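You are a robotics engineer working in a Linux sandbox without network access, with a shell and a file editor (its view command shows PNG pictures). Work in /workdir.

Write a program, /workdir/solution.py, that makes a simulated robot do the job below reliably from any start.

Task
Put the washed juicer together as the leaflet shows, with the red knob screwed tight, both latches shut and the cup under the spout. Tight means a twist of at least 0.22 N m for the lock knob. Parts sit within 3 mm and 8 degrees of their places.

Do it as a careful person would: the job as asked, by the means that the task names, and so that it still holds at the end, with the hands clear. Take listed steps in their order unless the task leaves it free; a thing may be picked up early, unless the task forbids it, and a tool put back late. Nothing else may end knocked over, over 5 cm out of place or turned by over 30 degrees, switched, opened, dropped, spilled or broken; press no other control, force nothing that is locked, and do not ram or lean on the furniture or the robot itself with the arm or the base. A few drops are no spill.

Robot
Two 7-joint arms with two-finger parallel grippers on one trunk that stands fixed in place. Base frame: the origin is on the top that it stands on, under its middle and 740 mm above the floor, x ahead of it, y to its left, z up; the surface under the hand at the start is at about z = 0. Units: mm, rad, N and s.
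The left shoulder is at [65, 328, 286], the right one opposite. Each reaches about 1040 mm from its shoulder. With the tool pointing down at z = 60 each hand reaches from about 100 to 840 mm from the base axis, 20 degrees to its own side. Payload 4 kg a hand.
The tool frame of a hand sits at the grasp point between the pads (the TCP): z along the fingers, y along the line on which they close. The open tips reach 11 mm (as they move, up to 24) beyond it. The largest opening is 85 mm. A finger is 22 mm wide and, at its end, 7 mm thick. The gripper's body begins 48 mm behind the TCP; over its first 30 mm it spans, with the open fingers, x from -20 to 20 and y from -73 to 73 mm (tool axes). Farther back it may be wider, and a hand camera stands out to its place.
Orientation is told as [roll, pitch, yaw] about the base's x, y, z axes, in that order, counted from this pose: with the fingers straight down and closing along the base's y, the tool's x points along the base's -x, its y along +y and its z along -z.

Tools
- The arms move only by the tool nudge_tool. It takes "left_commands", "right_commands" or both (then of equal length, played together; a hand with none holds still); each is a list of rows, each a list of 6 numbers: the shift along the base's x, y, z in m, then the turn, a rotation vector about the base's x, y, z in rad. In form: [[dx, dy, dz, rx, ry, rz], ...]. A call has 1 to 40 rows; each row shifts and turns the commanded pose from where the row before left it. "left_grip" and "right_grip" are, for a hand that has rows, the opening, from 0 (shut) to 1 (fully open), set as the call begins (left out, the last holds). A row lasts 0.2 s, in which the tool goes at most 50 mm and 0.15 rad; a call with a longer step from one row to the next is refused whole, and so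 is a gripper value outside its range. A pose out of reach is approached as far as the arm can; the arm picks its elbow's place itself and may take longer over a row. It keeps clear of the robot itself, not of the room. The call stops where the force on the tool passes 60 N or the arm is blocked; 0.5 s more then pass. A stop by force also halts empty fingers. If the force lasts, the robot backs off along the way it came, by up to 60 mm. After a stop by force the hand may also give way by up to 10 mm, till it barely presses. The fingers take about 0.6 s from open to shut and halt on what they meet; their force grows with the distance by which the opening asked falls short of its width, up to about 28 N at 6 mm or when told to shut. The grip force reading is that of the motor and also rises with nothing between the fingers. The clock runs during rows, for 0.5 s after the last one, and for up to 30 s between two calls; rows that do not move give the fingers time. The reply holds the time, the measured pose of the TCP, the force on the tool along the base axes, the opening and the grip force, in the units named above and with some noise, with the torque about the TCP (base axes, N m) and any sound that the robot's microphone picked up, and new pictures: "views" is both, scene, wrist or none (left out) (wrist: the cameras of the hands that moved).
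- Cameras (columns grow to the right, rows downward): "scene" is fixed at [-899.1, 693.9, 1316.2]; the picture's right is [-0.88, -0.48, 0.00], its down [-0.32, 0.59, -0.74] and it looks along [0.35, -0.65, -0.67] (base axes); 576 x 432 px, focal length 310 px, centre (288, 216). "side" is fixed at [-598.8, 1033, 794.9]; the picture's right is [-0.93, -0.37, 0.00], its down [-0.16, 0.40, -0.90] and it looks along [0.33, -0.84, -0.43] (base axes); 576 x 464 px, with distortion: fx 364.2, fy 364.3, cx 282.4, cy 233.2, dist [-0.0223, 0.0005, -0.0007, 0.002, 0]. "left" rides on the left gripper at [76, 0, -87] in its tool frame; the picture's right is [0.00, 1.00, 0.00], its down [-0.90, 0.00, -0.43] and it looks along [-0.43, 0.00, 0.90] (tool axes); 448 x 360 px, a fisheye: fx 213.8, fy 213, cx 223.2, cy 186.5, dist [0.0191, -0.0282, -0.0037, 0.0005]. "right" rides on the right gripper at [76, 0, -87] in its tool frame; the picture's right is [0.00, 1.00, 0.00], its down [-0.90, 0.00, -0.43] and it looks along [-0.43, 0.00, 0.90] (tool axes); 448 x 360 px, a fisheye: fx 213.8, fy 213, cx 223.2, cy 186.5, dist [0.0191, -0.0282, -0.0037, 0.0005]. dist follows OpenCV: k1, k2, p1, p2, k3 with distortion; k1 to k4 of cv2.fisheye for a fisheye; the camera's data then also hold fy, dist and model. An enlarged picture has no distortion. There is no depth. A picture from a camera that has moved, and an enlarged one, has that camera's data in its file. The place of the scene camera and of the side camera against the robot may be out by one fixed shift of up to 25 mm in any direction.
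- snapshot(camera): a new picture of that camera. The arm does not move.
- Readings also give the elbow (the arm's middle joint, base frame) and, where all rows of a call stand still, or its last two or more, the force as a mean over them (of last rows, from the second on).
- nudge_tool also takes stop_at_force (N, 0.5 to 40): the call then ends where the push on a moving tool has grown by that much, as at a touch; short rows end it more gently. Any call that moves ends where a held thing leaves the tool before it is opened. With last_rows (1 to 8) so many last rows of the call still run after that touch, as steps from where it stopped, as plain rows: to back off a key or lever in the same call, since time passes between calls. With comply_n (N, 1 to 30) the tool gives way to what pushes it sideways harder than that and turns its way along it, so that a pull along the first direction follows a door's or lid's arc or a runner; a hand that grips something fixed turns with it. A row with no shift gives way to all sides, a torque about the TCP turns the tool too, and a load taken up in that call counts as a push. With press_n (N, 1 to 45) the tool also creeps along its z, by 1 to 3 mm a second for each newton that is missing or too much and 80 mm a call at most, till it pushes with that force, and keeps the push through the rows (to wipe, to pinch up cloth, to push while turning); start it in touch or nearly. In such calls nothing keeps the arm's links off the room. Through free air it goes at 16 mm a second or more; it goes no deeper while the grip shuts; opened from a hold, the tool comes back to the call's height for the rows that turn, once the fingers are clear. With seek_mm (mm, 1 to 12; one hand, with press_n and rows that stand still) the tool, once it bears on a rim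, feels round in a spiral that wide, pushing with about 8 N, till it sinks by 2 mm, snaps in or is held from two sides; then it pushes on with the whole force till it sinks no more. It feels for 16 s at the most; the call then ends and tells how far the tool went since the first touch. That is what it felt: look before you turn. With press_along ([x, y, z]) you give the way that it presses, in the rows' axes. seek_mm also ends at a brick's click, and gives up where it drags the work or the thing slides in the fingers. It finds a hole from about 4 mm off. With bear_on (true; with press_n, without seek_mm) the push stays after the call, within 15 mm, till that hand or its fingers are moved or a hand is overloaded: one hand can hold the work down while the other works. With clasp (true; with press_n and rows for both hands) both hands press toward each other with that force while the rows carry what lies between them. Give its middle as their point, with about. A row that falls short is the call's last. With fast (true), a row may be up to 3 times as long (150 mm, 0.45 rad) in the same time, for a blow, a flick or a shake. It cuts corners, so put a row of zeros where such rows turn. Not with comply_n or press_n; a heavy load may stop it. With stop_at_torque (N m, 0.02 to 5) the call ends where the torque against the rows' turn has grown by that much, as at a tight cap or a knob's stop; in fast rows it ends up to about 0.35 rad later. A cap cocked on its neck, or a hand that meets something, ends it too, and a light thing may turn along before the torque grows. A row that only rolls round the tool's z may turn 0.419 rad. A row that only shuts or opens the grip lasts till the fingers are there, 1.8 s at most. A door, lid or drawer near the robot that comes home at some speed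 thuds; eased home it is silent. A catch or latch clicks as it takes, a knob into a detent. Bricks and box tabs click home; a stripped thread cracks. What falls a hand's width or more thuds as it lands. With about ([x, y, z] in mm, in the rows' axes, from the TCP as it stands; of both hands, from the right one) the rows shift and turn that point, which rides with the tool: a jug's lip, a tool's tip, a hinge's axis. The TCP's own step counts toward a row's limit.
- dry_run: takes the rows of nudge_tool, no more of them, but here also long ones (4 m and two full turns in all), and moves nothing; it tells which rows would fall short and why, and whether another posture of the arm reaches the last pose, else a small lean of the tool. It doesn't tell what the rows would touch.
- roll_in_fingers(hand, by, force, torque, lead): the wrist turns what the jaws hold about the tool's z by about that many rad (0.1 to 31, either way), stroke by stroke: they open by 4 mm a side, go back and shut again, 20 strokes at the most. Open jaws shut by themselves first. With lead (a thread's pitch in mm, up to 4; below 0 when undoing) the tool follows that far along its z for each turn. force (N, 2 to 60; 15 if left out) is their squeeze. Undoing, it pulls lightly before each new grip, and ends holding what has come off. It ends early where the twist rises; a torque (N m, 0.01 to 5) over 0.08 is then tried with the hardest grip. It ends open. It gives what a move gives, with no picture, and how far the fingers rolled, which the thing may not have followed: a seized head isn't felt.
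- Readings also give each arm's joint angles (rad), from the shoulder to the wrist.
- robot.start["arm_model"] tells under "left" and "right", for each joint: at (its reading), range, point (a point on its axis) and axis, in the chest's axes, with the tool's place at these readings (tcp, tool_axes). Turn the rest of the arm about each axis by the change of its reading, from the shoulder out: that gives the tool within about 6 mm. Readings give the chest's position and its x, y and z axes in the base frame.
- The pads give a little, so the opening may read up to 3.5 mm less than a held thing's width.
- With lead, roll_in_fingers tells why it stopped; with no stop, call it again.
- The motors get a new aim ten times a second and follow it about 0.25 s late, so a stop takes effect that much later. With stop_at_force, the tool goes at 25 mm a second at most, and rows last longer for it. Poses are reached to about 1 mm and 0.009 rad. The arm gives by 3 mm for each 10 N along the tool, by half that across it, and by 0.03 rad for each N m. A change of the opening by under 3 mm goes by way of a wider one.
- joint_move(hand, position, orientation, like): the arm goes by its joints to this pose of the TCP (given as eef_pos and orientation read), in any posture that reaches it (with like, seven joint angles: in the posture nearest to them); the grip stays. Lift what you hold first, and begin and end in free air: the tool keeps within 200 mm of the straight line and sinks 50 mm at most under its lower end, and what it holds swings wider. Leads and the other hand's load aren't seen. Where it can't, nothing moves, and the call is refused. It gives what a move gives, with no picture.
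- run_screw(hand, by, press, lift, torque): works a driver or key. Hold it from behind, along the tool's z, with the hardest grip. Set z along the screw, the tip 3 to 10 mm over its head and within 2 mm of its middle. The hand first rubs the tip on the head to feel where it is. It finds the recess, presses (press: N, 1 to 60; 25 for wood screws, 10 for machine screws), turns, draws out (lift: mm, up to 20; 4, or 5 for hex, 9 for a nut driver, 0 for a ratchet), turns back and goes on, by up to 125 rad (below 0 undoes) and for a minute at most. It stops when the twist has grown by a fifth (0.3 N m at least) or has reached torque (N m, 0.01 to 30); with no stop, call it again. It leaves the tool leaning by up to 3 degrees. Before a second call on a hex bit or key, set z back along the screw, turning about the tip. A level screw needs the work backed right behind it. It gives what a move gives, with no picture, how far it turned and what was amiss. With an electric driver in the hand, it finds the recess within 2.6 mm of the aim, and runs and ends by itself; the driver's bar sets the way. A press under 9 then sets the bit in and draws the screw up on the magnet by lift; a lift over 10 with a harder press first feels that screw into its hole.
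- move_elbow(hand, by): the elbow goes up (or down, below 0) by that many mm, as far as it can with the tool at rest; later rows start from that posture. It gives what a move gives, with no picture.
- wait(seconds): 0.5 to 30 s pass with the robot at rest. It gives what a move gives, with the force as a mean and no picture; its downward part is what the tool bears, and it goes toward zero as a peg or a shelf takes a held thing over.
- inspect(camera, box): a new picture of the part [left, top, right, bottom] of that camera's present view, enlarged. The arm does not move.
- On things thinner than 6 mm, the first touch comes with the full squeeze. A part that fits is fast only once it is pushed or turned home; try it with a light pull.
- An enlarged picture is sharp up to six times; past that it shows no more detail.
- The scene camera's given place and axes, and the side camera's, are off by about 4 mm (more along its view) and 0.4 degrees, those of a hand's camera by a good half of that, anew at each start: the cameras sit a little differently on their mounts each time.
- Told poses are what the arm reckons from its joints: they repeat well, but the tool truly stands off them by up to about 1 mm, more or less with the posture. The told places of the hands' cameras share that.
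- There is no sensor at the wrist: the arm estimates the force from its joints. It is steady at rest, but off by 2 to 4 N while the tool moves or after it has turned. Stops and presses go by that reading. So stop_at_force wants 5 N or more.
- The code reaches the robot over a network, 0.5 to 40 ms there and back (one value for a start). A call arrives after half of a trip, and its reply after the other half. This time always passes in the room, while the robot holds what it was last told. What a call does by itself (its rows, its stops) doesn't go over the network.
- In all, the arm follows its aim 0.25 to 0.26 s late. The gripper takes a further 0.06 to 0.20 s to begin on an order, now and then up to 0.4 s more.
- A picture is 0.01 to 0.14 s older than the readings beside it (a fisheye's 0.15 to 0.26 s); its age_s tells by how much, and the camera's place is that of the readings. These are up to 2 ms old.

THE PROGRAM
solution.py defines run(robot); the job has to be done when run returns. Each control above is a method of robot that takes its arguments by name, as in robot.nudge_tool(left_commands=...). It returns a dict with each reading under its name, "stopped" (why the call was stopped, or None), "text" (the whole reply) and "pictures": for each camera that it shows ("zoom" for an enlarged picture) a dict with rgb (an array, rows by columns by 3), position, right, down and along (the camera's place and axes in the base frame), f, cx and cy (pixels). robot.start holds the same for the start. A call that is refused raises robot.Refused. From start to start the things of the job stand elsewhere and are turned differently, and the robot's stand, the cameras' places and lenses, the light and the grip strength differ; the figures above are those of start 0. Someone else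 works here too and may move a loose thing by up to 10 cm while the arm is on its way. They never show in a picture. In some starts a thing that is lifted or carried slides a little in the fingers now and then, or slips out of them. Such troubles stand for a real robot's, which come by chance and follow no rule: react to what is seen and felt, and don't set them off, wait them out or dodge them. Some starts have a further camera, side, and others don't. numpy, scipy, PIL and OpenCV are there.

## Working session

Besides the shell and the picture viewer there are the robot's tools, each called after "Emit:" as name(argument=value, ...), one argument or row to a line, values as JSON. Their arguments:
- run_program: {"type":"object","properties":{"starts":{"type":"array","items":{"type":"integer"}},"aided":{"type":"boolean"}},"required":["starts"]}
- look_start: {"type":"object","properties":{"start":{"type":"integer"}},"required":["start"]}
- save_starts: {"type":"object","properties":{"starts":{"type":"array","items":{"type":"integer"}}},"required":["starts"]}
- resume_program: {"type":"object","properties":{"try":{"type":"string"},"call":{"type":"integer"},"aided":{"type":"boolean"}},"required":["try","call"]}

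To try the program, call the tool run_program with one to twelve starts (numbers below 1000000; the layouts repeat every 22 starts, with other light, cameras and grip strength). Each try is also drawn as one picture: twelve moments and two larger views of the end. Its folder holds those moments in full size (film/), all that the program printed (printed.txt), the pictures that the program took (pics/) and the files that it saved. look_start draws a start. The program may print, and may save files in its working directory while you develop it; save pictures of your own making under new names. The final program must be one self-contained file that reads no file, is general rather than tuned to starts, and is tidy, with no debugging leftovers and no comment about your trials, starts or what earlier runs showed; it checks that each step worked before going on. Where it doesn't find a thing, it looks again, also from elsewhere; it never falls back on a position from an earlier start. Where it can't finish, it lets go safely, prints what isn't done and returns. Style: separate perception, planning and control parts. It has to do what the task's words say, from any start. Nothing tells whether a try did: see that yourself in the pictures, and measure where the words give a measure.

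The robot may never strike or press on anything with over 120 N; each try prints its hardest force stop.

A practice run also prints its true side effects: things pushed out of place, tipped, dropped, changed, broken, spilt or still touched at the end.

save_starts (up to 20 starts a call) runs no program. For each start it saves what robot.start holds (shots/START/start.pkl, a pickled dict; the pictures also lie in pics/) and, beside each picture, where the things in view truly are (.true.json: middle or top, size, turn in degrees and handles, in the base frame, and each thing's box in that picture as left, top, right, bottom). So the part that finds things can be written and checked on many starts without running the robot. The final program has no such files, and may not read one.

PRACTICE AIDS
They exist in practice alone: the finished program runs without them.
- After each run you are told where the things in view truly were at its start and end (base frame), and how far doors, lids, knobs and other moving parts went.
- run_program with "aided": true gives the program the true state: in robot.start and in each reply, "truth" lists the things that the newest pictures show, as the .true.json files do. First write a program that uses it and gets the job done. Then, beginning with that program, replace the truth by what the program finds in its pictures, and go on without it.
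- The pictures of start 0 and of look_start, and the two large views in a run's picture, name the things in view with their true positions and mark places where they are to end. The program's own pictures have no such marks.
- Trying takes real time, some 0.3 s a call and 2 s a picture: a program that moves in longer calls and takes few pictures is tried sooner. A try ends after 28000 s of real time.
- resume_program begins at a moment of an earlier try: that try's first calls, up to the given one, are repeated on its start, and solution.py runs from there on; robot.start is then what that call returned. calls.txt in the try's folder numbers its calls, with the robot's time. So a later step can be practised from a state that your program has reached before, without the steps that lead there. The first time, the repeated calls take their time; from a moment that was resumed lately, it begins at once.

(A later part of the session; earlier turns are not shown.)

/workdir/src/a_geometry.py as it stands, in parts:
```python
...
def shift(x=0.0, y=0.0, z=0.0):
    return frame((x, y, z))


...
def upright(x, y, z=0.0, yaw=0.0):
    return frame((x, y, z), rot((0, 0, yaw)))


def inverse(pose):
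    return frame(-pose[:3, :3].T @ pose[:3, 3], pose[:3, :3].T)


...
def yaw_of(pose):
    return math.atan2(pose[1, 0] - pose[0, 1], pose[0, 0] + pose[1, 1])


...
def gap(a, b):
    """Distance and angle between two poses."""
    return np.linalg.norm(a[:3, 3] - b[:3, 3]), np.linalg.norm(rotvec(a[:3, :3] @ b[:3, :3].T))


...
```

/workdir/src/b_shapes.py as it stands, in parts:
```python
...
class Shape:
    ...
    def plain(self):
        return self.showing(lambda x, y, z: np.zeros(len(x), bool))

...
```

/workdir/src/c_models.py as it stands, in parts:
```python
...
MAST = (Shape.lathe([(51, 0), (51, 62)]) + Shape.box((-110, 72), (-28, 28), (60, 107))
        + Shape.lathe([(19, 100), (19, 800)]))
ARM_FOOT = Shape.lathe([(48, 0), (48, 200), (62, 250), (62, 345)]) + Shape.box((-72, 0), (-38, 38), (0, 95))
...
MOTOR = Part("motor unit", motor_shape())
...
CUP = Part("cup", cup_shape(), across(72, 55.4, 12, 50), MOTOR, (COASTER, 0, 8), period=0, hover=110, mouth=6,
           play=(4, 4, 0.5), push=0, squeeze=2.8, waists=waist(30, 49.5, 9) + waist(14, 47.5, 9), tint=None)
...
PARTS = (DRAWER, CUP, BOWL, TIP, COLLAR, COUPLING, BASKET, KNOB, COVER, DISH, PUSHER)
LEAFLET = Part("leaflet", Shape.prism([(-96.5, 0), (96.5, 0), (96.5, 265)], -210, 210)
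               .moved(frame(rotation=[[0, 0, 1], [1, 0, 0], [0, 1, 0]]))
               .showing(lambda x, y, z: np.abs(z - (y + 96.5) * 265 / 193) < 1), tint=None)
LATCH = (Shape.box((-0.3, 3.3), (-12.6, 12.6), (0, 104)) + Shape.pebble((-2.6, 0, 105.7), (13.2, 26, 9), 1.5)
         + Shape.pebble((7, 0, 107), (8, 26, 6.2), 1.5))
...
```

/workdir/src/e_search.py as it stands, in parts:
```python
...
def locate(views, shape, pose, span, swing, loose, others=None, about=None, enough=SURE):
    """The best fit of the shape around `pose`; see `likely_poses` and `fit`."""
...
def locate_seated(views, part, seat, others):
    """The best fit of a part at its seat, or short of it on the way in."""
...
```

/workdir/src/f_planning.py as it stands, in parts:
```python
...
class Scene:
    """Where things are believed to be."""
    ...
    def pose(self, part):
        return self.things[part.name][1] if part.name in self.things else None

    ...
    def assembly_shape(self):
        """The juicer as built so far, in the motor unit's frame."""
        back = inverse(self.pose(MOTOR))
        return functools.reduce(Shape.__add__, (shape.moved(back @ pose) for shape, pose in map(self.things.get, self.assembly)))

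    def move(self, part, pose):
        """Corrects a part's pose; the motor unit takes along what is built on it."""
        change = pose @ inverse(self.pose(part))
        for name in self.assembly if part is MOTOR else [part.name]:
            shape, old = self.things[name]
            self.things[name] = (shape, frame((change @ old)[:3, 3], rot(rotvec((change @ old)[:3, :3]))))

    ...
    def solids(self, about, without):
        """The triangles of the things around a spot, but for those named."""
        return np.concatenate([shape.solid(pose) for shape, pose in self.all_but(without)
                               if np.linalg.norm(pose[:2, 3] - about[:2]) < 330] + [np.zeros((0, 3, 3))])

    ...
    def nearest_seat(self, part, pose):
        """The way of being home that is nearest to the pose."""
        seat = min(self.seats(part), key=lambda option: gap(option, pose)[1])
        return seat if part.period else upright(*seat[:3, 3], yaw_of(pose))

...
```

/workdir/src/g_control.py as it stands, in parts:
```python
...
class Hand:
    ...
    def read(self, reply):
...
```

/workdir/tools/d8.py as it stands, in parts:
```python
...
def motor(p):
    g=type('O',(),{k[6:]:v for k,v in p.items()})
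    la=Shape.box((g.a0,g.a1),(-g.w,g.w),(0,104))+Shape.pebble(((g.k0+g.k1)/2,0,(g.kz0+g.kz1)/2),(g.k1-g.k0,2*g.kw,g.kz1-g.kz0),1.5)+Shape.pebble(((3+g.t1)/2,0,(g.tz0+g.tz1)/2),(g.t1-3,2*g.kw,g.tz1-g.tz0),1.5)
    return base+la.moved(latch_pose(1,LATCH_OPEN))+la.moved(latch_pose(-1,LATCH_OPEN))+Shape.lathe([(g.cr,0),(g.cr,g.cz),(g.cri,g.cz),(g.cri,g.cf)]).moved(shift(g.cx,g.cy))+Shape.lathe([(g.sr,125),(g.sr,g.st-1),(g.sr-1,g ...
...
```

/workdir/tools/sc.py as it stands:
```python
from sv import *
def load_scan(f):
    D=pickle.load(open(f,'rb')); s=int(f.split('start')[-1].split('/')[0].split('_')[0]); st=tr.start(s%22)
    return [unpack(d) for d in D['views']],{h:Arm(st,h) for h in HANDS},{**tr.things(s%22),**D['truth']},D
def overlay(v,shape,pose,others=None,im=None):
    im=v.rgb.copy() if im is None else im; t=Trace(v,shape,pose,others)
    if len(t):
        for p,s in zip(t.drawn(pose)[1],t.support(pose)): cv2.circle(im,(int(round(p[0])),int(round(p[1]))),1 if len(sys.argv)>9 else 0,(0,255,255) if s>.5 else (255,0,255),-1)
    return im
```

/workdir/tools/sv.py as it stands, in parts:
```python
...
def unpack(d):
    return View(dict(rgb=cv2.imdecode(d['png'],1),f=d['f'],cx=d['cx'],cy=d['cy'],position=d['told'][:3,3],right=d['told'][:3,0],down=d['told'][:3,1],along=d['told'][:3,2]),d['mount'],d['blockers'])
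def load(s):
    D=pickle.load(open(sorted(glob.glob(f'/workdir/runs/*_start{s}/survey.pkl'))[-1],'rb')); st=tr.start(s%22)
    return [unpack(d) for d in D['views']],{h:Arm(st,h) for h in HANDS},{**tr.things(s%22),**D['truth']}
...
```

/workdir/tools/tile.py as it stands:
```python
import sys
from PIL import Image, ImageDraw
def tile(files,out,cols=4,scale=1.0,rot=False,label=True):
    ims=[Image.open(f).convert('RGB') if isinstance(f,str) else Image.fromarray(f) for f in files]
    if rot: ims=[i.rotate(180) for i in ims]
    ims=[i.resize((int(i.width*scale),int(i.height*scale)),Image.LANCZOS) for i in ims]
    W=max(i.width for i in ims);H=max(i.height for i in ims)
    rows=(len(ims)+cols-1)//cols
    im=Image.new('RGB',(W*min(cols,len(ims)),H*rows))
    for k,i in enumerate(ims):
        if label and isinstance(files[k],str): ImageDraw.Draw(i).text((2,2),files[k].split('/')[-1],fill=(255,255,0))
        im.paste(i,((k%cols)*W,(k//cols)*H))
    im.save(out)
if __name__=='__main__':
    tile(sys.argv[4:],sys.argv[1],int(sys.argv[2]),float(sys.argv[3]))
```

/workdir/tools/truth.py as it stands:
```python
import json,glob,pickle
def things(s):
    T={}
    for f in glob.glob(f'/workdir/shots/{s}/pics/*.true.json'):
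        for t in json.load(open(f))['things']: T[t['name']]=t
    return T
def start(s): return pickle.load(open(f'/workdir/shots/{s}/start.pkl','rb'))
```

```bash
cd /workdir; cat tools/sv.py tools/common.py tools/p3.py; cat > tools/scanv.py <<'E'
"""scanv.py cols scale run:scan:idx,idx ... -> view/a.png"""
from sc import *
from tile import tile
F=[]
for a in sys.argv[3:]:
    r,n,ix=a.split(':'); D=pickle.load(open(f'/workdir/runs/{r}/scan{int(n):04d}.pkl','rb'))
    for i in (range(len(D['views'])) if not ix else map(int,ix.split(','))):
        f=f'/tmp/{r}_{n}_{i}.png'; cv2.imwrite(f,unpack(D['views'][i]).rgb[...,::-1]); F.append(f)
tile(F,'/workdir/view/a.png',int(sys.argv[1]),float(sys.argv[2]))
E
cd tools; python3 scanv.py 4 0.8 027_start121:367: 027_start125:554: 027_start130:508:
```

```text
from common import *
import pickle,time,glob,sys
from tile import tile
cv2.setNumThreads(1); np.set_printoptions(precision=2,suppress=True,linewidth=200)
def unpack(d):
    return View(dict(rgb=cv2.imdecode(d['png'],1),f=d['f'],cx=d['cx'],cy=d['cy'],position=d['told'][:3,3],right=d['told'][:3,0],down=d['told'][:3,1],along=d['told'][:3,2]),d['mount'],d['blockers'])
def load(s):
    D=pickle.load(open(sorted(glob.glob(f'/workdir/runs/*_start{s}/survey.pkl'))[-1],'rb')); st=tr.start(s%22)
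    return [unpack(d) for d in D['views']],{h:Arm(st,h) for h in HANDS},{**tr.things(s%22),**D['truth']}
if __name__=='__main__':
    V,_,T=load(int(sys.argv[1])); print([round(v.f) for v in V])
    tile([(v.rgb*(1-0.4*v.covered(v.blockers)[...,None])).astype(np.uint8) for v in V[0::2]+V[1::2]],'/workdir/view/a.png',7,0.62)
import sys; sys.path[:0]=['/workdir/src','/workdir/tools']
from f_planning import *
import truth as tr
NAMES={'juicer motor unit':(MOTOR,(-28,36.5)),'juice bowl':(BOWL,(-18,40)),'pulp drawer':(DRAWER,(0,13)),'tasting cup':(CUP,(0,0)),'lock knob':(KNOB,(0,0)),'drive coupling':(COUPLING,(0,0)),'mesh basket':(BASKET,(0,0)),'food pusher':(PUSHER,(0,0)),'seal collar':(COLLAR,(0,0)),'feed dish':(DISH,(0,0)),'spout tip':(TIP,(0,0)),'juicer cover':(COVER,(0,40))}
def tpose(t,off=(0,0)): return upright(*t['centre'][:2],t['foot_top_z'][0] if 'foot_top_z' in t else 0,math.radians(t['yaw']))@shift(*off)
def fill(sc,T):
    for n,t in T.items():
        if n in NAMES: sc.put(NAMES[n][0],tpose(t,NAMES[n][1]))
        elif 'leaflet' in n: sc.things[n]=(LEAFLET.shape,tpose(t)); sc.wall=t['centre'][0]+100
    M=sc.pose(MOTOR)
    if 'juicer leaflet' not in sc.things:
        sc.things['juicer leaflet']=(LEAFLET.shape,upright(M[0,3]+270,M[1,3]-210,0,-math.pi/2)); sc.wall=max(M[0,3]+370,700)
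    for s in(1,-1): sc.put_latch(s,LATCH_OPEN)
    sc.mark_out_table(); sc.busy='right'
def scene_of(s):
    st=tr.start(s); sc=Scene({h:Arm(st,h) for h in HANDS}); fill(sc,tr.things(s))
    sc.idle={h:sc.rest_balls(h) for h in HANDS}; return sc
from common import *
import time
def trip(sc,h,a,qa,b,opening,load=None,onward=()):
    last=sc.posture_before(h,[b,*onward])
    if last is None: return 'X',qa
    for berth in (20,12,6):
        t=Transit(sc,h,a,b,opening,load,berth); way=t.way(qa,last); out='' if berth==20 else str(berth)
        if way: break
    if way is None: return 'NOWAY',last
    here=(a,qa)
    while way:
        for c in range(len(way),0,-1):
            if t.runs_straight(here,way[c-1]): out+='j'; break
        else: out+='R'; c=min(3,len(way))
        here=way[c-1]; way=way[c:]
    return out,last
for s in eval(sys.argv[1]):
    sc=scene_of(s); M=sc.pose(MOTOR); out=[]; t0=time.time(); at={h:(sc.rest_pose(h),sc.reach(h,sc.rest_pose(h))[1][0]) for h in HANDS}
    for p in PARTS:
        for k in range(3):
            b=plan_step(sc,p)
            if b is None: out.append(p.name.upper()+'--'); sc.put(p,sc.seats(p)[0]); break
            pk,pl,home,_=b; g=pk.grasp; h=pk.hand
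            if h!=sc.busy: r=sc.rest_pose(sc.busy); at[sc.busy]=(r,sc.reach(sc.busy,r)[1][0]); sc.busy=h
            a=shift(*pk.lift)@sc.pose(p)@g.tool; z=shift(*pl.lead[0])@pl.target@g.tool
            w0,q=trip(sc,h,*at[h],a,40,None,[sc.pose(p)@g.tool])
            sc.take(p); w1,q=trip(sc,h,a,q,z,g.width,apply(inverse(g.tool),p.shape.skin(8.)),[pl.target@g.tool]); at[h]=(shift(z=70)@pl.target@g.tool,q)
            sc.put(p,pl.target)
            out.append(f"{p.name.split()[-1][:3]} {h[0]}{round(math.degrees(math.acos(-g.tool[2,2])))}"+('' if home else '>')+f' {w0}/{w1}')
            if home: break
        if p is COVER:
            for sd in(1,-1): sc.things[f'latch {sd}']=(LATCH,M@latch_pose(sd,0))
    print(s,'; '.join(out),'|',round(time.time()-t0),flush=True)
```

View /workdir/view/a.png

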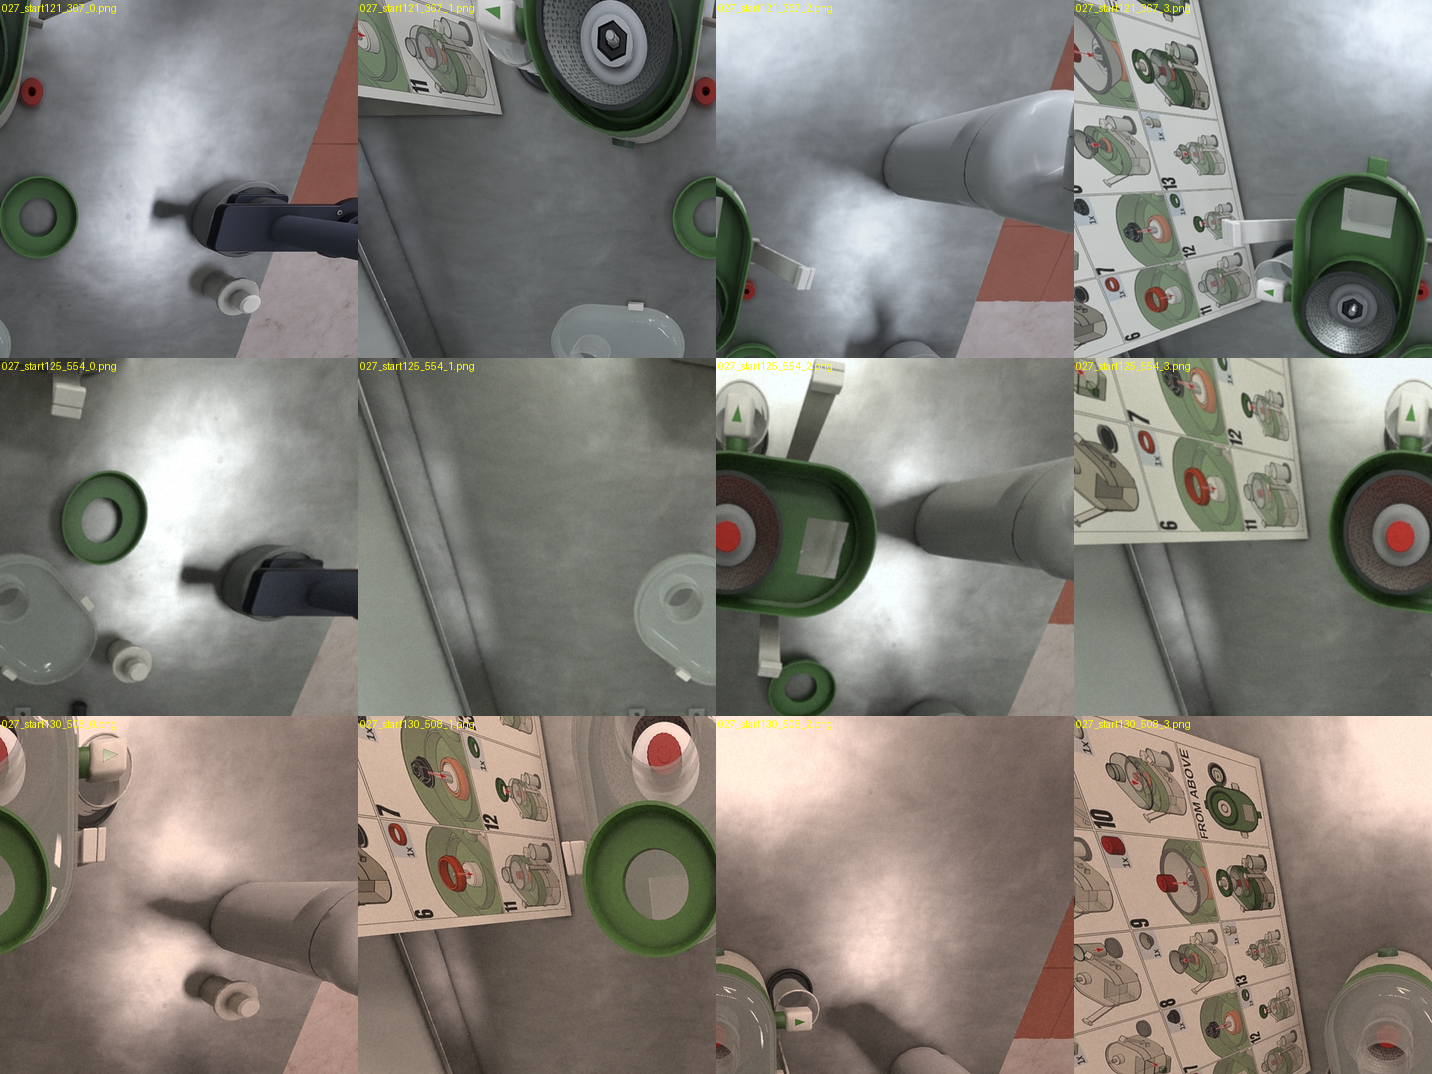

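```bash
cd /workdir; cat src/b_shapes.py | sed -n 1,157p; grep -n "def is_upright" -A4 src/a_geometry.py; grep -n "def slid" -A6 src/a_geometry.py; grep -h "^\[.*check " runs/02[3-7]_*/log.txt | awk '{for(i=1;i<=NF;i++) if($i ~ /^s[01]\./) s=substr($i,2); print $5, s, $(NF-1), $NF}' | sort | awk '{n[$1]++; S[$1]=S[$1]" "$2; if($3>d[$1])d[$1]=$3; if($4>a[$1])a[$1]=$4} END{for(k in n) print k,n[k],"maxd",d[k],"maxa",a[k],substr(S[k],1,60)}'
```

```text
from a_geometry import *

# ======================================================================================
# Shapes: triangle meshes with the edges that a camera can see
# ======================================================================================

SIDES = 48


def stadium(radius, length=0.0):
    """Outline of a circle about the origin, drawn out towards -y by `length`."""
    if not length:
        return polar(radius, np.arange(SIDES) * 2 * math.pi / SIDES)[:, :2]
    half = polar(radius, np.linspace(0, math.pi, SIDES // 2 + 1))[:, :2]
    return np.vstack([half, -half - (0, length)])


def hexagon(flats, corners=6):
    """Hexagon with a flat facing +x, `flats` across, with `corners` points on its outline."""
    angle = np.arange(corners) * 2 * math.pi / corners + (math.pi / 6 if corners == 6 else 0)
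    return polar(flats / 2 / np.cos(wrap(angle, math.pi / 3)), angle)[:, :2]


def rounded(half_x, half_y, radius):
    arc = np.linspace(0, math.pi / 2, 5)
    signs = ((1, 1), (-1, 1), (-1, -1), (1, -1))
    return np.vstack([polar(radius, arc + k * math.pi / 2)[:, :2] + (sx * (half_x - radius), sy * (half_y - radius))
                      for k, (sx, sy) in enumerate(signs)])


def ring(outline, z):
    return np.column_stack([outline, np.full(len(outline), float(z))])


def cap(points):
    """Triangles that fill a flat outline which runs anticlockwise about z."""
    left, out = list(range(len(points))), []
    while len(left) > 3:
        for k in range(len(left)):
            ear = [left[k - 1], left[k], left[(k + 1) % len(left)]]
            corners = points[ear, :2]
            sides = np.roll(corners, -1, 0) - corners
            rest = points[[i for i in left if i not in ear], None, :2] - corners
            inside = (sides[:, 0] * rest[..., 1] - sides[:, 1] * rest[..., 0] > -1e-9).all(1)
            if sides[0, 0] * sides[1, 1] - sides[0, 1] * sides[1, 0] > 1e-9 and not inside.any():
                break
        out.append(ear)
        del left[k]
    return points[np.array(out + [left])]


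def ball_triangles(balls):
    """A rough skin over balls, which are rows of x, y, z and radius."""
    rim = polar(1, np.arange(5) * math.pi / 2)
    upper = np.array([(a, b, UP) for a, b in zip(rim, rim[1:])])
    faces = 1.45 * np.concatenate([upper, upper[:, ::-1] * (1, 1, -1)])
    return (balls[:, None, None, :3] + faces * balls[:, None, None, 3:]).reshape(-1, 3, 3)


class Shape:
    """Triangles, and the outward edges between them, each with the normals of its two faces."""

    def __init__(self, triangles, opaque, edges, normals, sharp):
        self.triangles, self.opaque = triangles, opaque
        self.edges, self.normals, self.sharp = edges, normals, sharp
        self._skins = {}

    @classmethod
    def loft(cls, rings, hollow=False, clear=False, smooth=False):
        """Skin over rings that go up the outside; a hollow shape goes on down the inside."""
        rings = np.array(list(rings) + ([rings[0]] if hollow else []), float)
        a, d = rings[:-1], rings[1:]
        b, c = np.roll(a, -1, 1), np.roll(d, -1, 1)
        faces = [np.stack([a, b, c], 2).reshape(-1, 3, 3), np.stack([a, c, d], 2).reshape(-1, 3, 3)]
        if not hollow:
            faces += [cap(rings[0])[:, ::-1], cap(rings[-1])]
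        faces = np.concatenate(faces)
        normal = unit(np.cross(faces[:, 1] - faces[:, 0], faces[:, 2] - faces[:, 0]))
        seen, edges, normals = {}, [], []
        for index, face in enumerate(faces):
            for k in range(3):
                p, q = face[k], face[(k + 1) % 3]
                other = seen.get((q.tobytes(), p.tobytes()))
                if other is None:
                    seen[p.tobytes(), q.tobytes()] = index
                elif np.cross(normal[index], normal[other]) @ unit(q - p) > 0.02:
                    edges.append((p, q))
                    normals.append((normal[index], normal[other]))
        normals = np.array(normals)
        sharp = ((normals[:, 0] * normals[:, 1]).sum(1) < 0.88) & (not smooth)
        return cls(faces, np.full(len(faces), not clear), np.array(edges), normals, np.where(sharp, 1 + clear, 0))

    @classmethod
    def lathe(cls, profile, length=0.0, **kind):
        return cls.loft([ring(stadium(r, length), z) for r, z in profile], **kind)

    @classmethod
    def prism(cls, outline, low, high, **kind):
        return cls.loft([ring(outline, low), ring(outline, high)], **kind)

    @classmethod
    def box(cls, x, y, z, **kind):
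        return cls.prism([(x[0], y[0]), (x[1], y[0]), (x[1], y[1]), (x[0], y[1])], *z, **kind)

    @classmethod
    def pebble(cls, centre, size, radius):
        """Box with all its edges rounded."""
        half, rings = np.array(size) / 2, []
        for angle in np.r_[np.linspace(-1.4, 0, 4), np.linspace(1e-9, 1.4, 4)]:
            inset = radius * (1 - math.cos(angle))
            z = (half[2] - radius) * (1 if angle > 0 else -1) + radius * math.sin(angle)
            rings.append(ring(rounded(half[0] - inset, half[1] - inset, radius - inset), z) + centre)
        return cls.loft(rings, smooth=True)

    def __add__(self, other):
        names = ("triangles", "opaque", "edges", "normals", "sharp")
        return Shape(*(np.concatenate([getattr(self, n), getattr(other, n)]) for n in names))

    def moved(self, pose):
        return Shape(apply(pose, self.triangles), self.opaque, apply(pose, self.edges),
                     self.normals @ pose[:3, :3].T, self.sharp)

    def showing(self, test):
        """The same solid with only those edges to look for whose middles (x, y, z) pass the test."""
        keep = test(*self.edges.mean(1).T)
        return Shape(self.triangles, self.opaque, self.edges[keep], self.normals[keep], self.sharp[keep])

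    def plain(self):
        return self.showing(lambda x, y, z: np.zeros(len(x), bool))

    def centre_of_weight(self):
        sides = self.triangles[:, 1:] - self.triangles[:, :1]
        return np.average(self.triangles.mean(1), 0, np.linalg.norm(np.cross(sides[:, 0], sides[:, 1]), axis=1))

    def solid(self, pose):
        """The triangles that hide what lies behind them."""
        return apply(pose, self.triangles[self.opaque])

    def outline(self, eye):
        """Indices of the edges that stand out when seen from `eye`: creases and silhouettes."""
        facing = np.einsum("efk,ek->ef", self.normals, eye - self.edges.mean(1)) > 0
        shown = (facing[:, 0] != facing[:, 1]) | ((self.sharp == 1) & facing.any(1)) | (self.sharp == 2)
        return np.flatnonzero(shown)

    def skin(self, spacing=3.0):
        """Points all over the surface, for clearance checks."""
        if spacing not in self._skins:
            clouds = []
            for face in self.triangles:
                lengths = np.linalg.norm(np.roll(face, -1, 0) - np.roll(face, -2, 0), axis=1)
                apex, left, right = np.roll(face, -lengths.argmin(), 0)
                base = np.linspace(left, right, int(lengths.min() / spacing * 1.5) + 2)
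                clouds.append(np.linspace(base, apex, int(lengths.max() / spacing * 1.5) + 2).reshape(-1, 3))
            cloud = np.concatenate(clouds)
            cells = np.round(cloud / spacing).astype(np.int64) @ (1 << 40, 1 << 20, 1)
            self._skins[spacing] = cloud[np.unique(cells, return_index=True)[1]]
        return self._skins[spacing]
86:def is_upright(pose):
87-    return tilt_of(pose) < 0.3
88-
89-
90-def gap(a, b):
95:def slid(before, after):
96-    """`before`, shifted and turned on the table as far as `after` is."""
97-    return frame((*after[:2, 3], before[2, 3]), rot(UP * yaw_of(after @ inverse(before))) @ before[:3, :3])
98-
99-
100-def between(a, b, share):
101-    spin = rotvec(b[:3, :3] @ a[:3, :3].T)
lock 37 maxd 1.978 maxa 0.049  0.59 0.73 0.75 0.76 0.76 0.76 0.77 0.77 0.78 0.78 0.78 0.78
basket 38 maxd 2.441 maxa 0.022  0.80 0.81 0.81 0.82 0.83 0.83 0.83 0.84 0.84 0.84 0.84 0.84
pulp 43 maxd 2.025 maxa 0.041  0.55 0.56 0.59 0.59 0.67 0.67 0.71 0.71 0.72 0.73 0.73 0.73
feed 35 maxd 1.446 maxa 0.009  0.88 0.88 0.89 0.90 0.91 0.91 0.91 0.92 0.92 0.92 0.92 0.92
spout 43 maxd 2.142 maxa 0.127  0.22 0.37 0.44 0.46 0.47 0.71 0.82 0.83 0.84 0.85 0.85 0.88
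cup 45 maxd 3.977 maxa 0.043  0.38 0.47 0.53 0.53 0.55 0.55 0.56 0.57 0.58 0.58 0.61 0.62
coupling 38 maxd 2.493 maxa 0.025  0.71 0.75 0.79 0.79 0.81 0.81 0.82 0.82 0.83 0.83 0.84 0.85
seal 40 maxd 4.640 maxa 0.010  0.78 0.87 0.87 0.88 0.89 0.89 0.90 0.91 0.92 0.92 0.92 0.92
pusher 35 maxd 1.680 maxa 0.006  0.64 0.70 0.73 0.76 0.77 0.80 0.81 0.81 0.82 0.83 0.83 0.83
bowl 43 maxd 1.596 maxa 0.010  0.79 0.80 0.80 0.81 0.82 0.82 0.83 0.83 0.84 0.84 0.84 0.84
cover 36 maxd 1.108 maxa 0.018  0.58 0.60 0.61 0.64 0.64 0.65 0.65 0.65 0.66 0.67 0.67 0.67
```

```bash
cd /workdir/tools; cat > c1.py <<'E'
"""re-run seat checks offline: c1.py 'run glob' part names"""
from sc import *
import re
BY={p.name:p for p in PARTS+(MOTOR,)}
def scene_from(things,upto):
    sc=Scene.__new__(Scene); sc.things={}; sc.clutter=np.zeros((0,3)); sc.assembly=[MOTOR.name]
    for n,p in things.items():
        sh=BY[n].shape if n in BY else LATCH if 'latch' in n else LEAFLET.shape if 'leaflet' in n else MAST if n=='mast' else ARM_FOOT if 'foot' in n else None
        if sh is not None: sc.things[n]=(sh,p)
    sc.assembly+=['latch 1','latch -1']+[p.name for p in PARTS[:PARTS.index(upto)]]
    return sc
def checks(pattern,names):
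    for d in sorted(glob.glob('/workdir/runs/'+pattern)):
        for m in re.finditer(r'\] check (.*?) #(\d+)',open(d+'/log.txt').read()):
            if m[1] in names:
                try: yield d.split('/')[-1],int(m[2]),BY[m[1]],pickle.load(open(f'{d}/fits/{int(m[2]):03d}.pkl','rb'))
                except FileNotFoundError: pass
if __name__=='__main__':
  for run,n,part,D in checks(sys.argv[1],sys.argv[2].split(',')):
    V=[unpack(v) for v in D['views']]; out=[]
    for mode in ('old','nocup'):
        sc=scene_from(D['things'],part); motor=sc.pose(MOTOR); motor=upright(*motor[:2,3],0,yaw_of(motor))
        if mode=='nocup' and CUP.name in sc.assembly: sc.things[CUP.name]=(CUP.shape.plain(),sc.pose(CUP))
        f=locate(V,sc.assembly_shape(),motor,8,.04,(4,4,.35,.002,.002,.03),sc.solids(motor[:3,3],sc.assembly))
        sc.move(MOTOR,f.pose); seat=sc.nearest_seat(part,sc.pose(part))
        r=locate_seated(V,part,seat,sc.solids(seat[:3,3],[part.name]))
        d,a=gap(seat@shift(*part.middle),r.pose@shift(*part.middle))
        out.append(f"a{f.score:.2f} s{r.score:.2f} {(inverse(seat)@r.pose@shift(*part.middle))[:3,3]-part.middle} d{d:.1f} a{a:.3f}")
    print(run,n,part.name[:6],' | '.join(out),flush=True)
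E
export OMP_NUM_THREADS=1 OPENBLAS_NUM_THREADS=1; (timeout 500 python3 c1.py '02[5-7]*' 'spout tip' > /tmp/o1 &  timeout 500 python3 c1.py '02[67]*' 'basket,coupling' > /tmp/o2; wait); cat /tmp/o1; cut -c1-150 /tmp/o2
```

```text
025_start101 42 spout  a0.53 s0.97 [1.64 0.42 1.54] d2.3 a0.016 | a0.61 s0.41 [0.97 0.48 1.02] d1.5 a0.013
025_start102 33 spout  a0.55 s0.88 [0.24 0.22 0.75] d0.8 a0.008 | a0.51 s0.88 [0.55 0.15 0.97] d1.1 a0.010
025_start105 41 spout  a0.63 s0.98 [-0.21  0.18 -0.74] d0.8 a0.012 | a0.68 s0.98 [-0.06  0.07 -0.55] d0.6 a0.013
025_start106 38 spout  a0.70 s0.93 [-0.09  0.46  0.75] d0.9 a0.029 | a0.79 s0.93 [-0.1   0.24  0.71] d0.8 a0.028
025_start108 33 spout  a0.80 s0.92 [-0.48 -0.31  0.25] d0.6 a0.020 | a0.90 s0.92 [-0.48 -0.19  0.17] d0.5 a0.020
025_start109 45 spout  a0.49 s0.98 [ 0.25 -0.92  0.93] d1.3 a0.006 | a0.50 s0.98 [ 0.99 -0.56  1.27] d1.7 a0.007
025_start89 33 spout  a0.50 s0.93 [-0.11  1.52  0.17] d1.5 a0.123 | a0.55 s0.93 [0.06 1.88 0.25] d1.9 a0.123
025_start89 39 spout  a0.56 s0.97 [ 0.25  0.21 -0.15] d0.4 a0.048 | a0.66 s0.97 [ 0.24  0.21 -0.2 ] d0.4 a0.048
025_start91 36 spout  a0.71 s0.94 [-0.49  0.38  0.42] d0.8 a0.017 | a0.74 s0.94 [-0.48  0.38  0.46] d0.8 a0.017
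025_start93 34 spout  a0.60 s0.96 [ 0.92 -0.39  0.93] d1.4 a0.015 | a0.72 s0.96 [ 0.86 -0.63  0.79] d1.3 a0.014
025_start96 37 spout  a0.53 s0.96 [-0.46  0.26 -0.47] d0.7 a0.061 | a0.60 s0.95 [ 0.07  0.28 -0.45] d0.5 a0.061
025_start98 37 spout  a0.84 s0.89 [-0.1  -0.07 -0.23] d0.3 a0.072 | a0.82 s0.89 [-0.04 -0.1   0.1 ] d0.1 a0.072
026_start103 40 spout  a0.63 s0.98 [-0.21 -0.12 -0.74] d0.8 a0.027 | a0.65 s0.98 [-0.42 -0.04 -1.06] d1.1 a0.026
026_start105 37 spout  a0.64 s0.97 [ 0.31  0.49 -0.21] d0.6 a0.032 | a0.65 s0.57 [ 0.03  0.92 -0.2 ] d0.9 a0.029
026_start110 32 spout  a0.68 s0.85 [-0.19  0.06  0.32] d0.4 a0.022 | a0.74 s0.85 [-0.2   0.1   0.27] d0.4 a0.021
026_start111 31 spout  a0.55 s0.91 [0.22 0.91 0.08] d0.9 a0.081 | a0.59 s0.91 [ 0.26  0.23 -0.07] d0.4 a0.081
026_start113 38 spout  a0.70 s0.95 [-0.13 -0.44  0.68] d0.8 a0.061 | a0.76 s0.95 [-0.17  0.11  0.42] d0.5 a0.060
026_start114 41 spout  a0.73 s0.89 [-0.15 -0.25  0.41] d0.5 a0.011 | a0.79 s0.89 [-0.18 -0.24  0.39] d0.5 a0.011
026_start115 32 spout  a0.67 s0.96 [ 0.51  1.4  -0.17] d1.5 a0.116 | a0.74 s0.95 [0.95 0.28 0.14] d1.0 a0.116
026_start115 38 spout  a0.64 s0.98 [ 1.12 -0.37  0.  ] d1.2 a0.099 | a0.60 s0.99 [1.11 0.2  0.1 ] d1.1 a0.099
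026_start116 51 spout  a0.55 s0.98 [ 0.93 -0.    0.32] d1.0 a0.022 | a0.64 s0.98 [1.02 0.25 0.49] d1.2 a0.022
026_start117 32 spout  a0.70 s0.90 [-0.05  0.38 -0.17] d0.4 a0.063 | a0.76 s0.89 [-0.05  0.45 -0.12] d0.5 a0.063
026_start118 43 spout  a0.56 s0.96 [-0.17  0.03 -0.37] d0.4 a0.005 | a0.66 s0.96 [-0.11  0.1  -0.47] d0.5 a0.006
026_start119 31 spout  a0.60 s0.84 [-0.15  0.63 -0.69] d1.0 a0.091 | a0.48 s0.39 [-0.29  0.06  0.05] d0.3 a0.052
027_start121 41 spout  a0.59 s0.94 [0.4  0.9  0.28] d1.0 a0.059 | a0.57 s0.94 [1.12 0.38 0.53] d1.3 a0.059
027_start122 58 spout  a0.75 s0.45 [-0.03 -0.37  0.37] d0.5 a0.055 | a0.79 s0.87 [-0.17  0.4   0.11] d0.4 a0.094
027_start123 43 spout  a0.62 s0.99 [0.42 0.23 0.08] d0.5 a0.010 | a0.71 s0.99 [ 0.47 -0.04  0.1 ] d0.5 a0.010
027_start125 65 spout  a0.52 s0.98 [ 0.17  0.15 -0.27] d0.4 a0.057 | a0.60 s0.98 [ 0.05  0.31 -0.43] d0.5 a0.057
027_start126 44 spout  a0.55 s0.99 [ 0.16  1.63 -0.08] d1.6 a0.093 | a0.57 s0.99 [0.44 0.85 0.18] d1.0 a0.094
027_start127 57 spout  a0.49 s0.95 [-0.   -1.2   0.14] d1.2 a0.012 | a0.58 s0.95 [-0.02 -1.21  0.11] d1.2 a0.012
027_start129 43 spout  a0.42 s0.95 [ 0.32 -0.93  0.19] d1.0 a0.127 | a0.52 s0.95 [ 0.63 -0.72  0.8 ] d1.2 a0.128
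027_start129 49 spout  a0.41 s0.94 [ 0.53 -1.56  0.49] d1.7 a0.115 | a0.48 s0.94 [-0.36 -1.56 -0.12] d1.6 a0.115
027_start130 70 spout  a0.71 s0.43 [-0.21  0.71 -0.2 ] d0.8 a0.029 | a0.89 s0.90 [-0.41  0.39  0.46] d0.7 a0.008
026_start103 54 coupli a0.68 s0.92 [-0.37 -0.22  0.26] d0.5 a0.012 | a0.69 s0.92 [-0.4  -0.21  0.23] d0.5 a0.012
026_start103 61 basket a0.78 s0.84 [ 0.18  1.12 -1.16] d1.6 a0.007 | a0.81 s0.84 [ 0.19  1.15 -1.21] d1.7 a0.006
026_start105 51 coupli a0.74 s0.71 [-0.81  0.03  1.41] d1.6 a0.025 | a0.75 s0.71 [-0.81  0.03  1.41] d1.6 a0.025
026_start105 62 basket a0.74 s0.81 [ 0.62 -0.52 -0.96] d1.3 a0.012 | a0.76 s0.81 [ 0.63 -0.5  -0.99] d1.3 a0.015
026_start110 46 coupli a0.77 s0.87 [ 0.51  0.31 -0.72] d0.9 a0.013 | a0.76 s0.87 [ 0.51  0.31 -0.72] d0.9 a0.014
026_start110 53 basket a0.83 s0.81 [ 0.36 -0.13 -0.91] d1.0 a0.006 | a0.84 s0.81 [ 0.36 -0.13 -0.92] d1.0 a0.006
026_start111 46 coupli a0.76 s0.88 [-0.24  0.48 -0.88] d1.0 a0.008 | a0.75 s0.88 [-0.26  0.48 -0.84] d1.0 a0.008
026_start111 53 basket a0.80 s0.86 [ 0.23 -0.45 -0.96] d1.1 a0.009 | a0.81 s0.86 [ 0.27 -0.39 -0.94] d1.1 a0.009
026_start113 52 coupli a0.72 s0.89 [-0.31 -0.1  -0.8 ] d0.9 a0.003 | a0.78 s0.89 [-0.49 -0.14 -1.22] d1.3 a0.005
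026_start113 59 basket a0.80 s0.85 [ 0.53 -0.19 -1.12] d1.3 a0.006 | a0.81 s0.85 [ 0.51 -0.18 -1.15] d1.3 a0.005
026_start114 55 coupli a0.67 s0.88 [-0.09 -1.06 -0.81] d1.3 a0.007 | a0.65 s0.88 [-0.1  -1.05 -0.84] d1.3 a0.008
026_start114 62 basket a0.79 s0.89 [ 0.61 -0.06 -1.12] d1.3 a0.006 | a0.82 s0.89 [ 0.6  -0.04 -1.14] d1.3 a0.007
026_start115 52 coupli a0.84 s0.82 [-0.08  0.22 -1.35] d1.4 a0.005 | a0.84 s0.81 [-0.09  0.22 -1.33] d1.4 a0.005
026_start115 59 basket a0.77 s0.86 [ 0.17  0.21 -1.65] d1.7 a0.010 | a0.76 s0.86 [ 0.12  0.24 -1.63] d1.7 a0.009
026_start116 66 coupli a0.79 s0.83 [-0.4  -0.44 -0.84] d1.0 a0.004 | a0.79 s0.83 [-0.4  -0.44 -0.83] d1.0 a0.004
026_start116 73 basket a0.82 s0.84 [-0.25 -1.   -1.05] d1.5 a0.009 | a0.84 s0.84 [-0.25 -1.   -1.03] d1.5 a0.009
026_start117 46 coupli a0.87 s0.92 [-0.77  0.3  -0.38] d0.9 a0.008 | a0.88 s0.92 [-0.76  0.29 -0.36] d0.9 a0.008
026_start117 53 basket a0.85 s0.84 [ 0.06  0.68 -1.12] d1.3 a0.005 | a0.85 s0.84 [ 0.05  0.68 -1.11] d1.3 a0.005
026_start118 57 coupli a0.77 s0.92 [ 0.12 -0.3   0.39] d0.5 a0.003 | a0.81 s0.92 [ 0.27 -0.47  0.2 ] d0.6 a0.003
026_start118 64 basket a0.81 s0.85 [-0.03  0.02 -1.01] d1.0 a0.001 | a0.85 s0.84 [-0.04  0.01 -1.02] d1.0 a0.001
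026_start119 45 coupli a0.84 s0.92 [-0.03 -0.37 -0.6 ] d0.7 a0.003 | a0.84 s0.92 [-0.04 -0.37 -0.6 ] d0.7 a0.003
026_start119 52 basket a0.80 s0.84 [ 0.13  0.43 -1.3 ] d1.4 a0.006 | a0.83 s0.84 [ 0.11  0.42 -1.29] d1.4 a0.007
027_start121 62 coupli a0.79 s0.87 [ 0.09 -0.3  -1.14] d1.2 a0.004 | a0.79 s0.87 [ 0.09 -0.3  -1.13] d1.2 a0.004
027_start121 69 basket a0.77 s0.86 [ 0.72 -0.24 -1.03] d1.3 a0.005 | a0.79 s0.86 [ 0.73 -0.23 -1.01] d1.3 a0.005
027_start122 74 coupli a0.83 s0.87 [ 0.27  0.49 -0.72] d0.9 a0.003 | a0.85 s0.87 [ 0.27  0.49 -0.71] d0.9 a0.003
027_start122 81 basket a0.80 s0.86 [ 0.37 -0.62  0.26] d0.8 a0.003 | a0.80 s0.86 [ 0.37 -0.61  0.26] d0.8 a0.003
027_start123 57 coupli a0.73 s0.88 [ 0.34  1.01 -0.49] d1.2 a0.006 | a0.75 s0.88 [ 0.35  1.   -0.47] d1.2 a0.007
027_start123 66 basket a0.86 s0.83 [-0.56  0.77 -1.06] d1.4 a0.006 | a0.86 s0.83 [-0.56  0.75 -1.08] d1.4 a0.006
027_start125 84 coupli a0.77 s0.91 [-0.73 -0.71 -0.34] d1.1 a0.004 | a0.76 s0.91 [-0.74 -0.7  -0.36] d1.1 a0.004
027_start125 91 basket a0.72 s0.83 [-0.44  0.13 -1.33] d1.4 a0.002 | a0.74 s0.83 [-0.44  0.12 -1.32] d1.4 a0.002
027_start126 65 coupli a0.84 s0.81 [ 0.31  0.1  -0.55] d0.6 a0.004 | a0.85 s0.81 [ 0.31  0.1  -0.52] d0.6 a0.004
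027_start126 72 basket a0.82 s0.86 [-0.08  0.58 -1.1 ] d1.3 a0.006 | a0.82 s0.86 [-0.09  0.58 -1.11] d1.3 a0.007
027_start127 71 coupli a0.79 s0.78 [ 0.04 -0.16 -1.27] d1.3 a0.017 | a0.82 s0.79 [ 0.04 -0.16 -1.26] d1.3 a0.017
027_start127 80 basket a0.76 s0.84 [-0.67  0.09 -1.03] d1.2 a0.005 | a0.79 s0.84 [-0.66  0.08 -1.02] d1.2 a0.006
027_start130 86 coupli a0.90 s0.83 [ 0.12  0.31 -0.57] d0.7 a0.007 | a0.90 s0.83 [ 0.12  0.31 -0.55] d0.6 a0.008
027_start130 93 basket a0.84 s0.88 [ 0.01 -0.41 -0.95] d1.0 a0.004 | a0.84 s0.88 [ 0.03 -0.39 -0.93] d1.0 a0.004
```

```bash
cd /workdir; for d in runs/02[3-7]_*; do c=$(grep "^\[.*check spout" $d/log.txt | tail -1 | grep -o "s[01]\.[0-9]* \|yaw[-0-9.]* tilt[0-9./]*\|[0-9.]* [0-9.]*$" | xargs); e=$(grep "^TRUTH" $d/log.txt | cut -c7- | python3 -c "
import json,sys
try:
    T=json.load(sys.stdin); t=T['spout tip']; print(t['tilt'],t['centre'][2], round((t['yaw']-T['juicer motor unit']['yaw']+180)%360-180))
except Exception as e: pass"); echo "${d#runs/} $c | $e"; done
```

```text
023_start66 s0.83 yaw-0.4 tilt3.5/0 1.306 0.062 | 9 114.0 -1
023_start68 s0.97 yaw-0.4 tilt0.3/0 1.805 0.008 | 0 114.0 0
023_start70 s0.71 yaw-0.5 tilt2.7/0 2.142 0.047 | 7 114.0 0
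023_start72 s0.92 yaw-0.1 tilt3.9/0 0.746 0.068 | 9 114.0 -1
023_start73 s0.85 yaw0.2 tilt4.2/1 0.201 0.074 | 9 114.0 1
023_start75 s0.93 yaw0.1 tilt5.6/0 0.431 0.097 | 9 114.0 1
023_start77 s0.98 yaw0.5 tilt1.3/2 0.826 0.023 | 9 114.0 -2
023_start78 s0.94 yaw0.4 tilt0.2/2 0.624 0.005 | 9 114.0 1
023_start82 s0.82 yaw0.0 tilt2.7/0 0.435 0.048 | 9 114.0 -2
023_start85 s0.93 yaw0.2 tilt0.5/0 0.286 0.013 | 0 114.0 1
024_start0  | 0 13.0 -33
024_start1  | 0 13.0 164
024_start2  | 0 13.0 -131
024_start7  | 0 13.0 -6
025_start101 s0.44 yaw-0.1 tilt1.2/1 1.674 0.023 | 3 114.0 1
025_start102 s0.88 yaw-0.3 tilt0.4/0 0.786 0.008 | 0 114.0 0
025_start103  | 0 13.0 62
025_start105 s0.98 yaw0.3 tilt0.7/2 0.758 0.012 | 8 114.0 -1
025_start106 s0.93 yaw-0.2 tilt1.6/5 0.836 0.029 | 9 114.0 2
025_start108 s0.92 yaw0.2 tilt1.2/7 0.702 0.020 | 9 114.0 0
025_start109 s0.98 yaw-0.5 tilt0.3/4 1.244 0.008 | 9 114.0 0
025_start89 s0.97 yaw0.4 tilt2.7/4 0.366 0.048 | 9 114.0 1
025_start91 s0.94 yaw-0.4 tilt0.9/6 0.761 0.017 | 9 114.0 2
025_start93 s0.96 yaw-0.3 tilt0.8/4 1.295 0.014 | 9 114.0 0
025_start96 s0.95 yaw-0.4 tilt3.5/1 0.455 0.061 | 9 114.0 1
025_start98 s0.89 yaw0.2 tilt4.1/1 0.262 0.072 | 9 114.0 0
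026_start103 s0.98 yaw-0.2 tilt1.5/2 0.828 0.027 | 9 114.0 -1
026_start105 s0.97 yaw-0.2 tilt1.9/7 0.603 0.032 | 9 114.0 1
026_start110 s0.85 yaw0.7 tilt1.2/1 0.364 0.022 | 5 114.0 0
026_start111 s0.47 yaw0.1 tilt1.7/7 0.304 0.035 | 9 114.0 -1
026_start112  | 0 13.0 -131
026_start113 s0.95 yaw0.5 tilt3.4/1 0.457 0.060 | 9 114.0 -1
026_start114 s0.88 yaw-0.5 tilt0.6/4 0.776 0.013 | 9 114.0 -1
026_start115 s0.99 yaw-0.0 tilt5.7/6 1.189 0.099 | 9 114.0 -1
026_start116 s0.98 yaw0.2 tilt1.2/1 0.984 0.022 | 2 114.0 0
026_start117 s0.90 yaw0.2 tilt3.6/1 0.401 0.063 | 6 114.0 -1
026_start118 s0.96 yaw-0.2 tilt0.3/0 0.401 0.006 | 2 114.0 -1
026_start119 s0.84 yaw0.0 tilt5.2/0 1.006 0.091 | 9 114.0 -1
027_start120  | 90 13.0 -51
027_start121 s0.94 yaw-0.5 tilt3.4/0 1.028 0.059 | 9 114.0 -1
027_start122 s0.46 yaw0.3 tilt3.1/1 0.541 0.056 | 9 114.0 -1
027_start123 s0.99 yaw-0.1 tilt0.6/8 0.520 0.010 | 9 114.0 0
027_start124  | 90 17.0 -63
027_start125 s0.37 yaw-0.9 tilt0.8/8 0.671 0.028 | 9 114.0 1
027_start126 s0.99 yaw-0.3 tilt5.3/0 1.687 0.093 | 9 114.0 -1
027_start127 s0.95 yaw-0.1 tilt0.4/2 1.251 0.012 | 5 114.0 1
027_start128  | 90 13.0 173
027_start129 s0.22 yaw-1.6 tilt1.4/4 0.210 0.036 | 5 114.0 1
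027_start130 s0.90 yaw-0.3 tilt0.4/1 0.763 0.009 | 4 114.0 1
```

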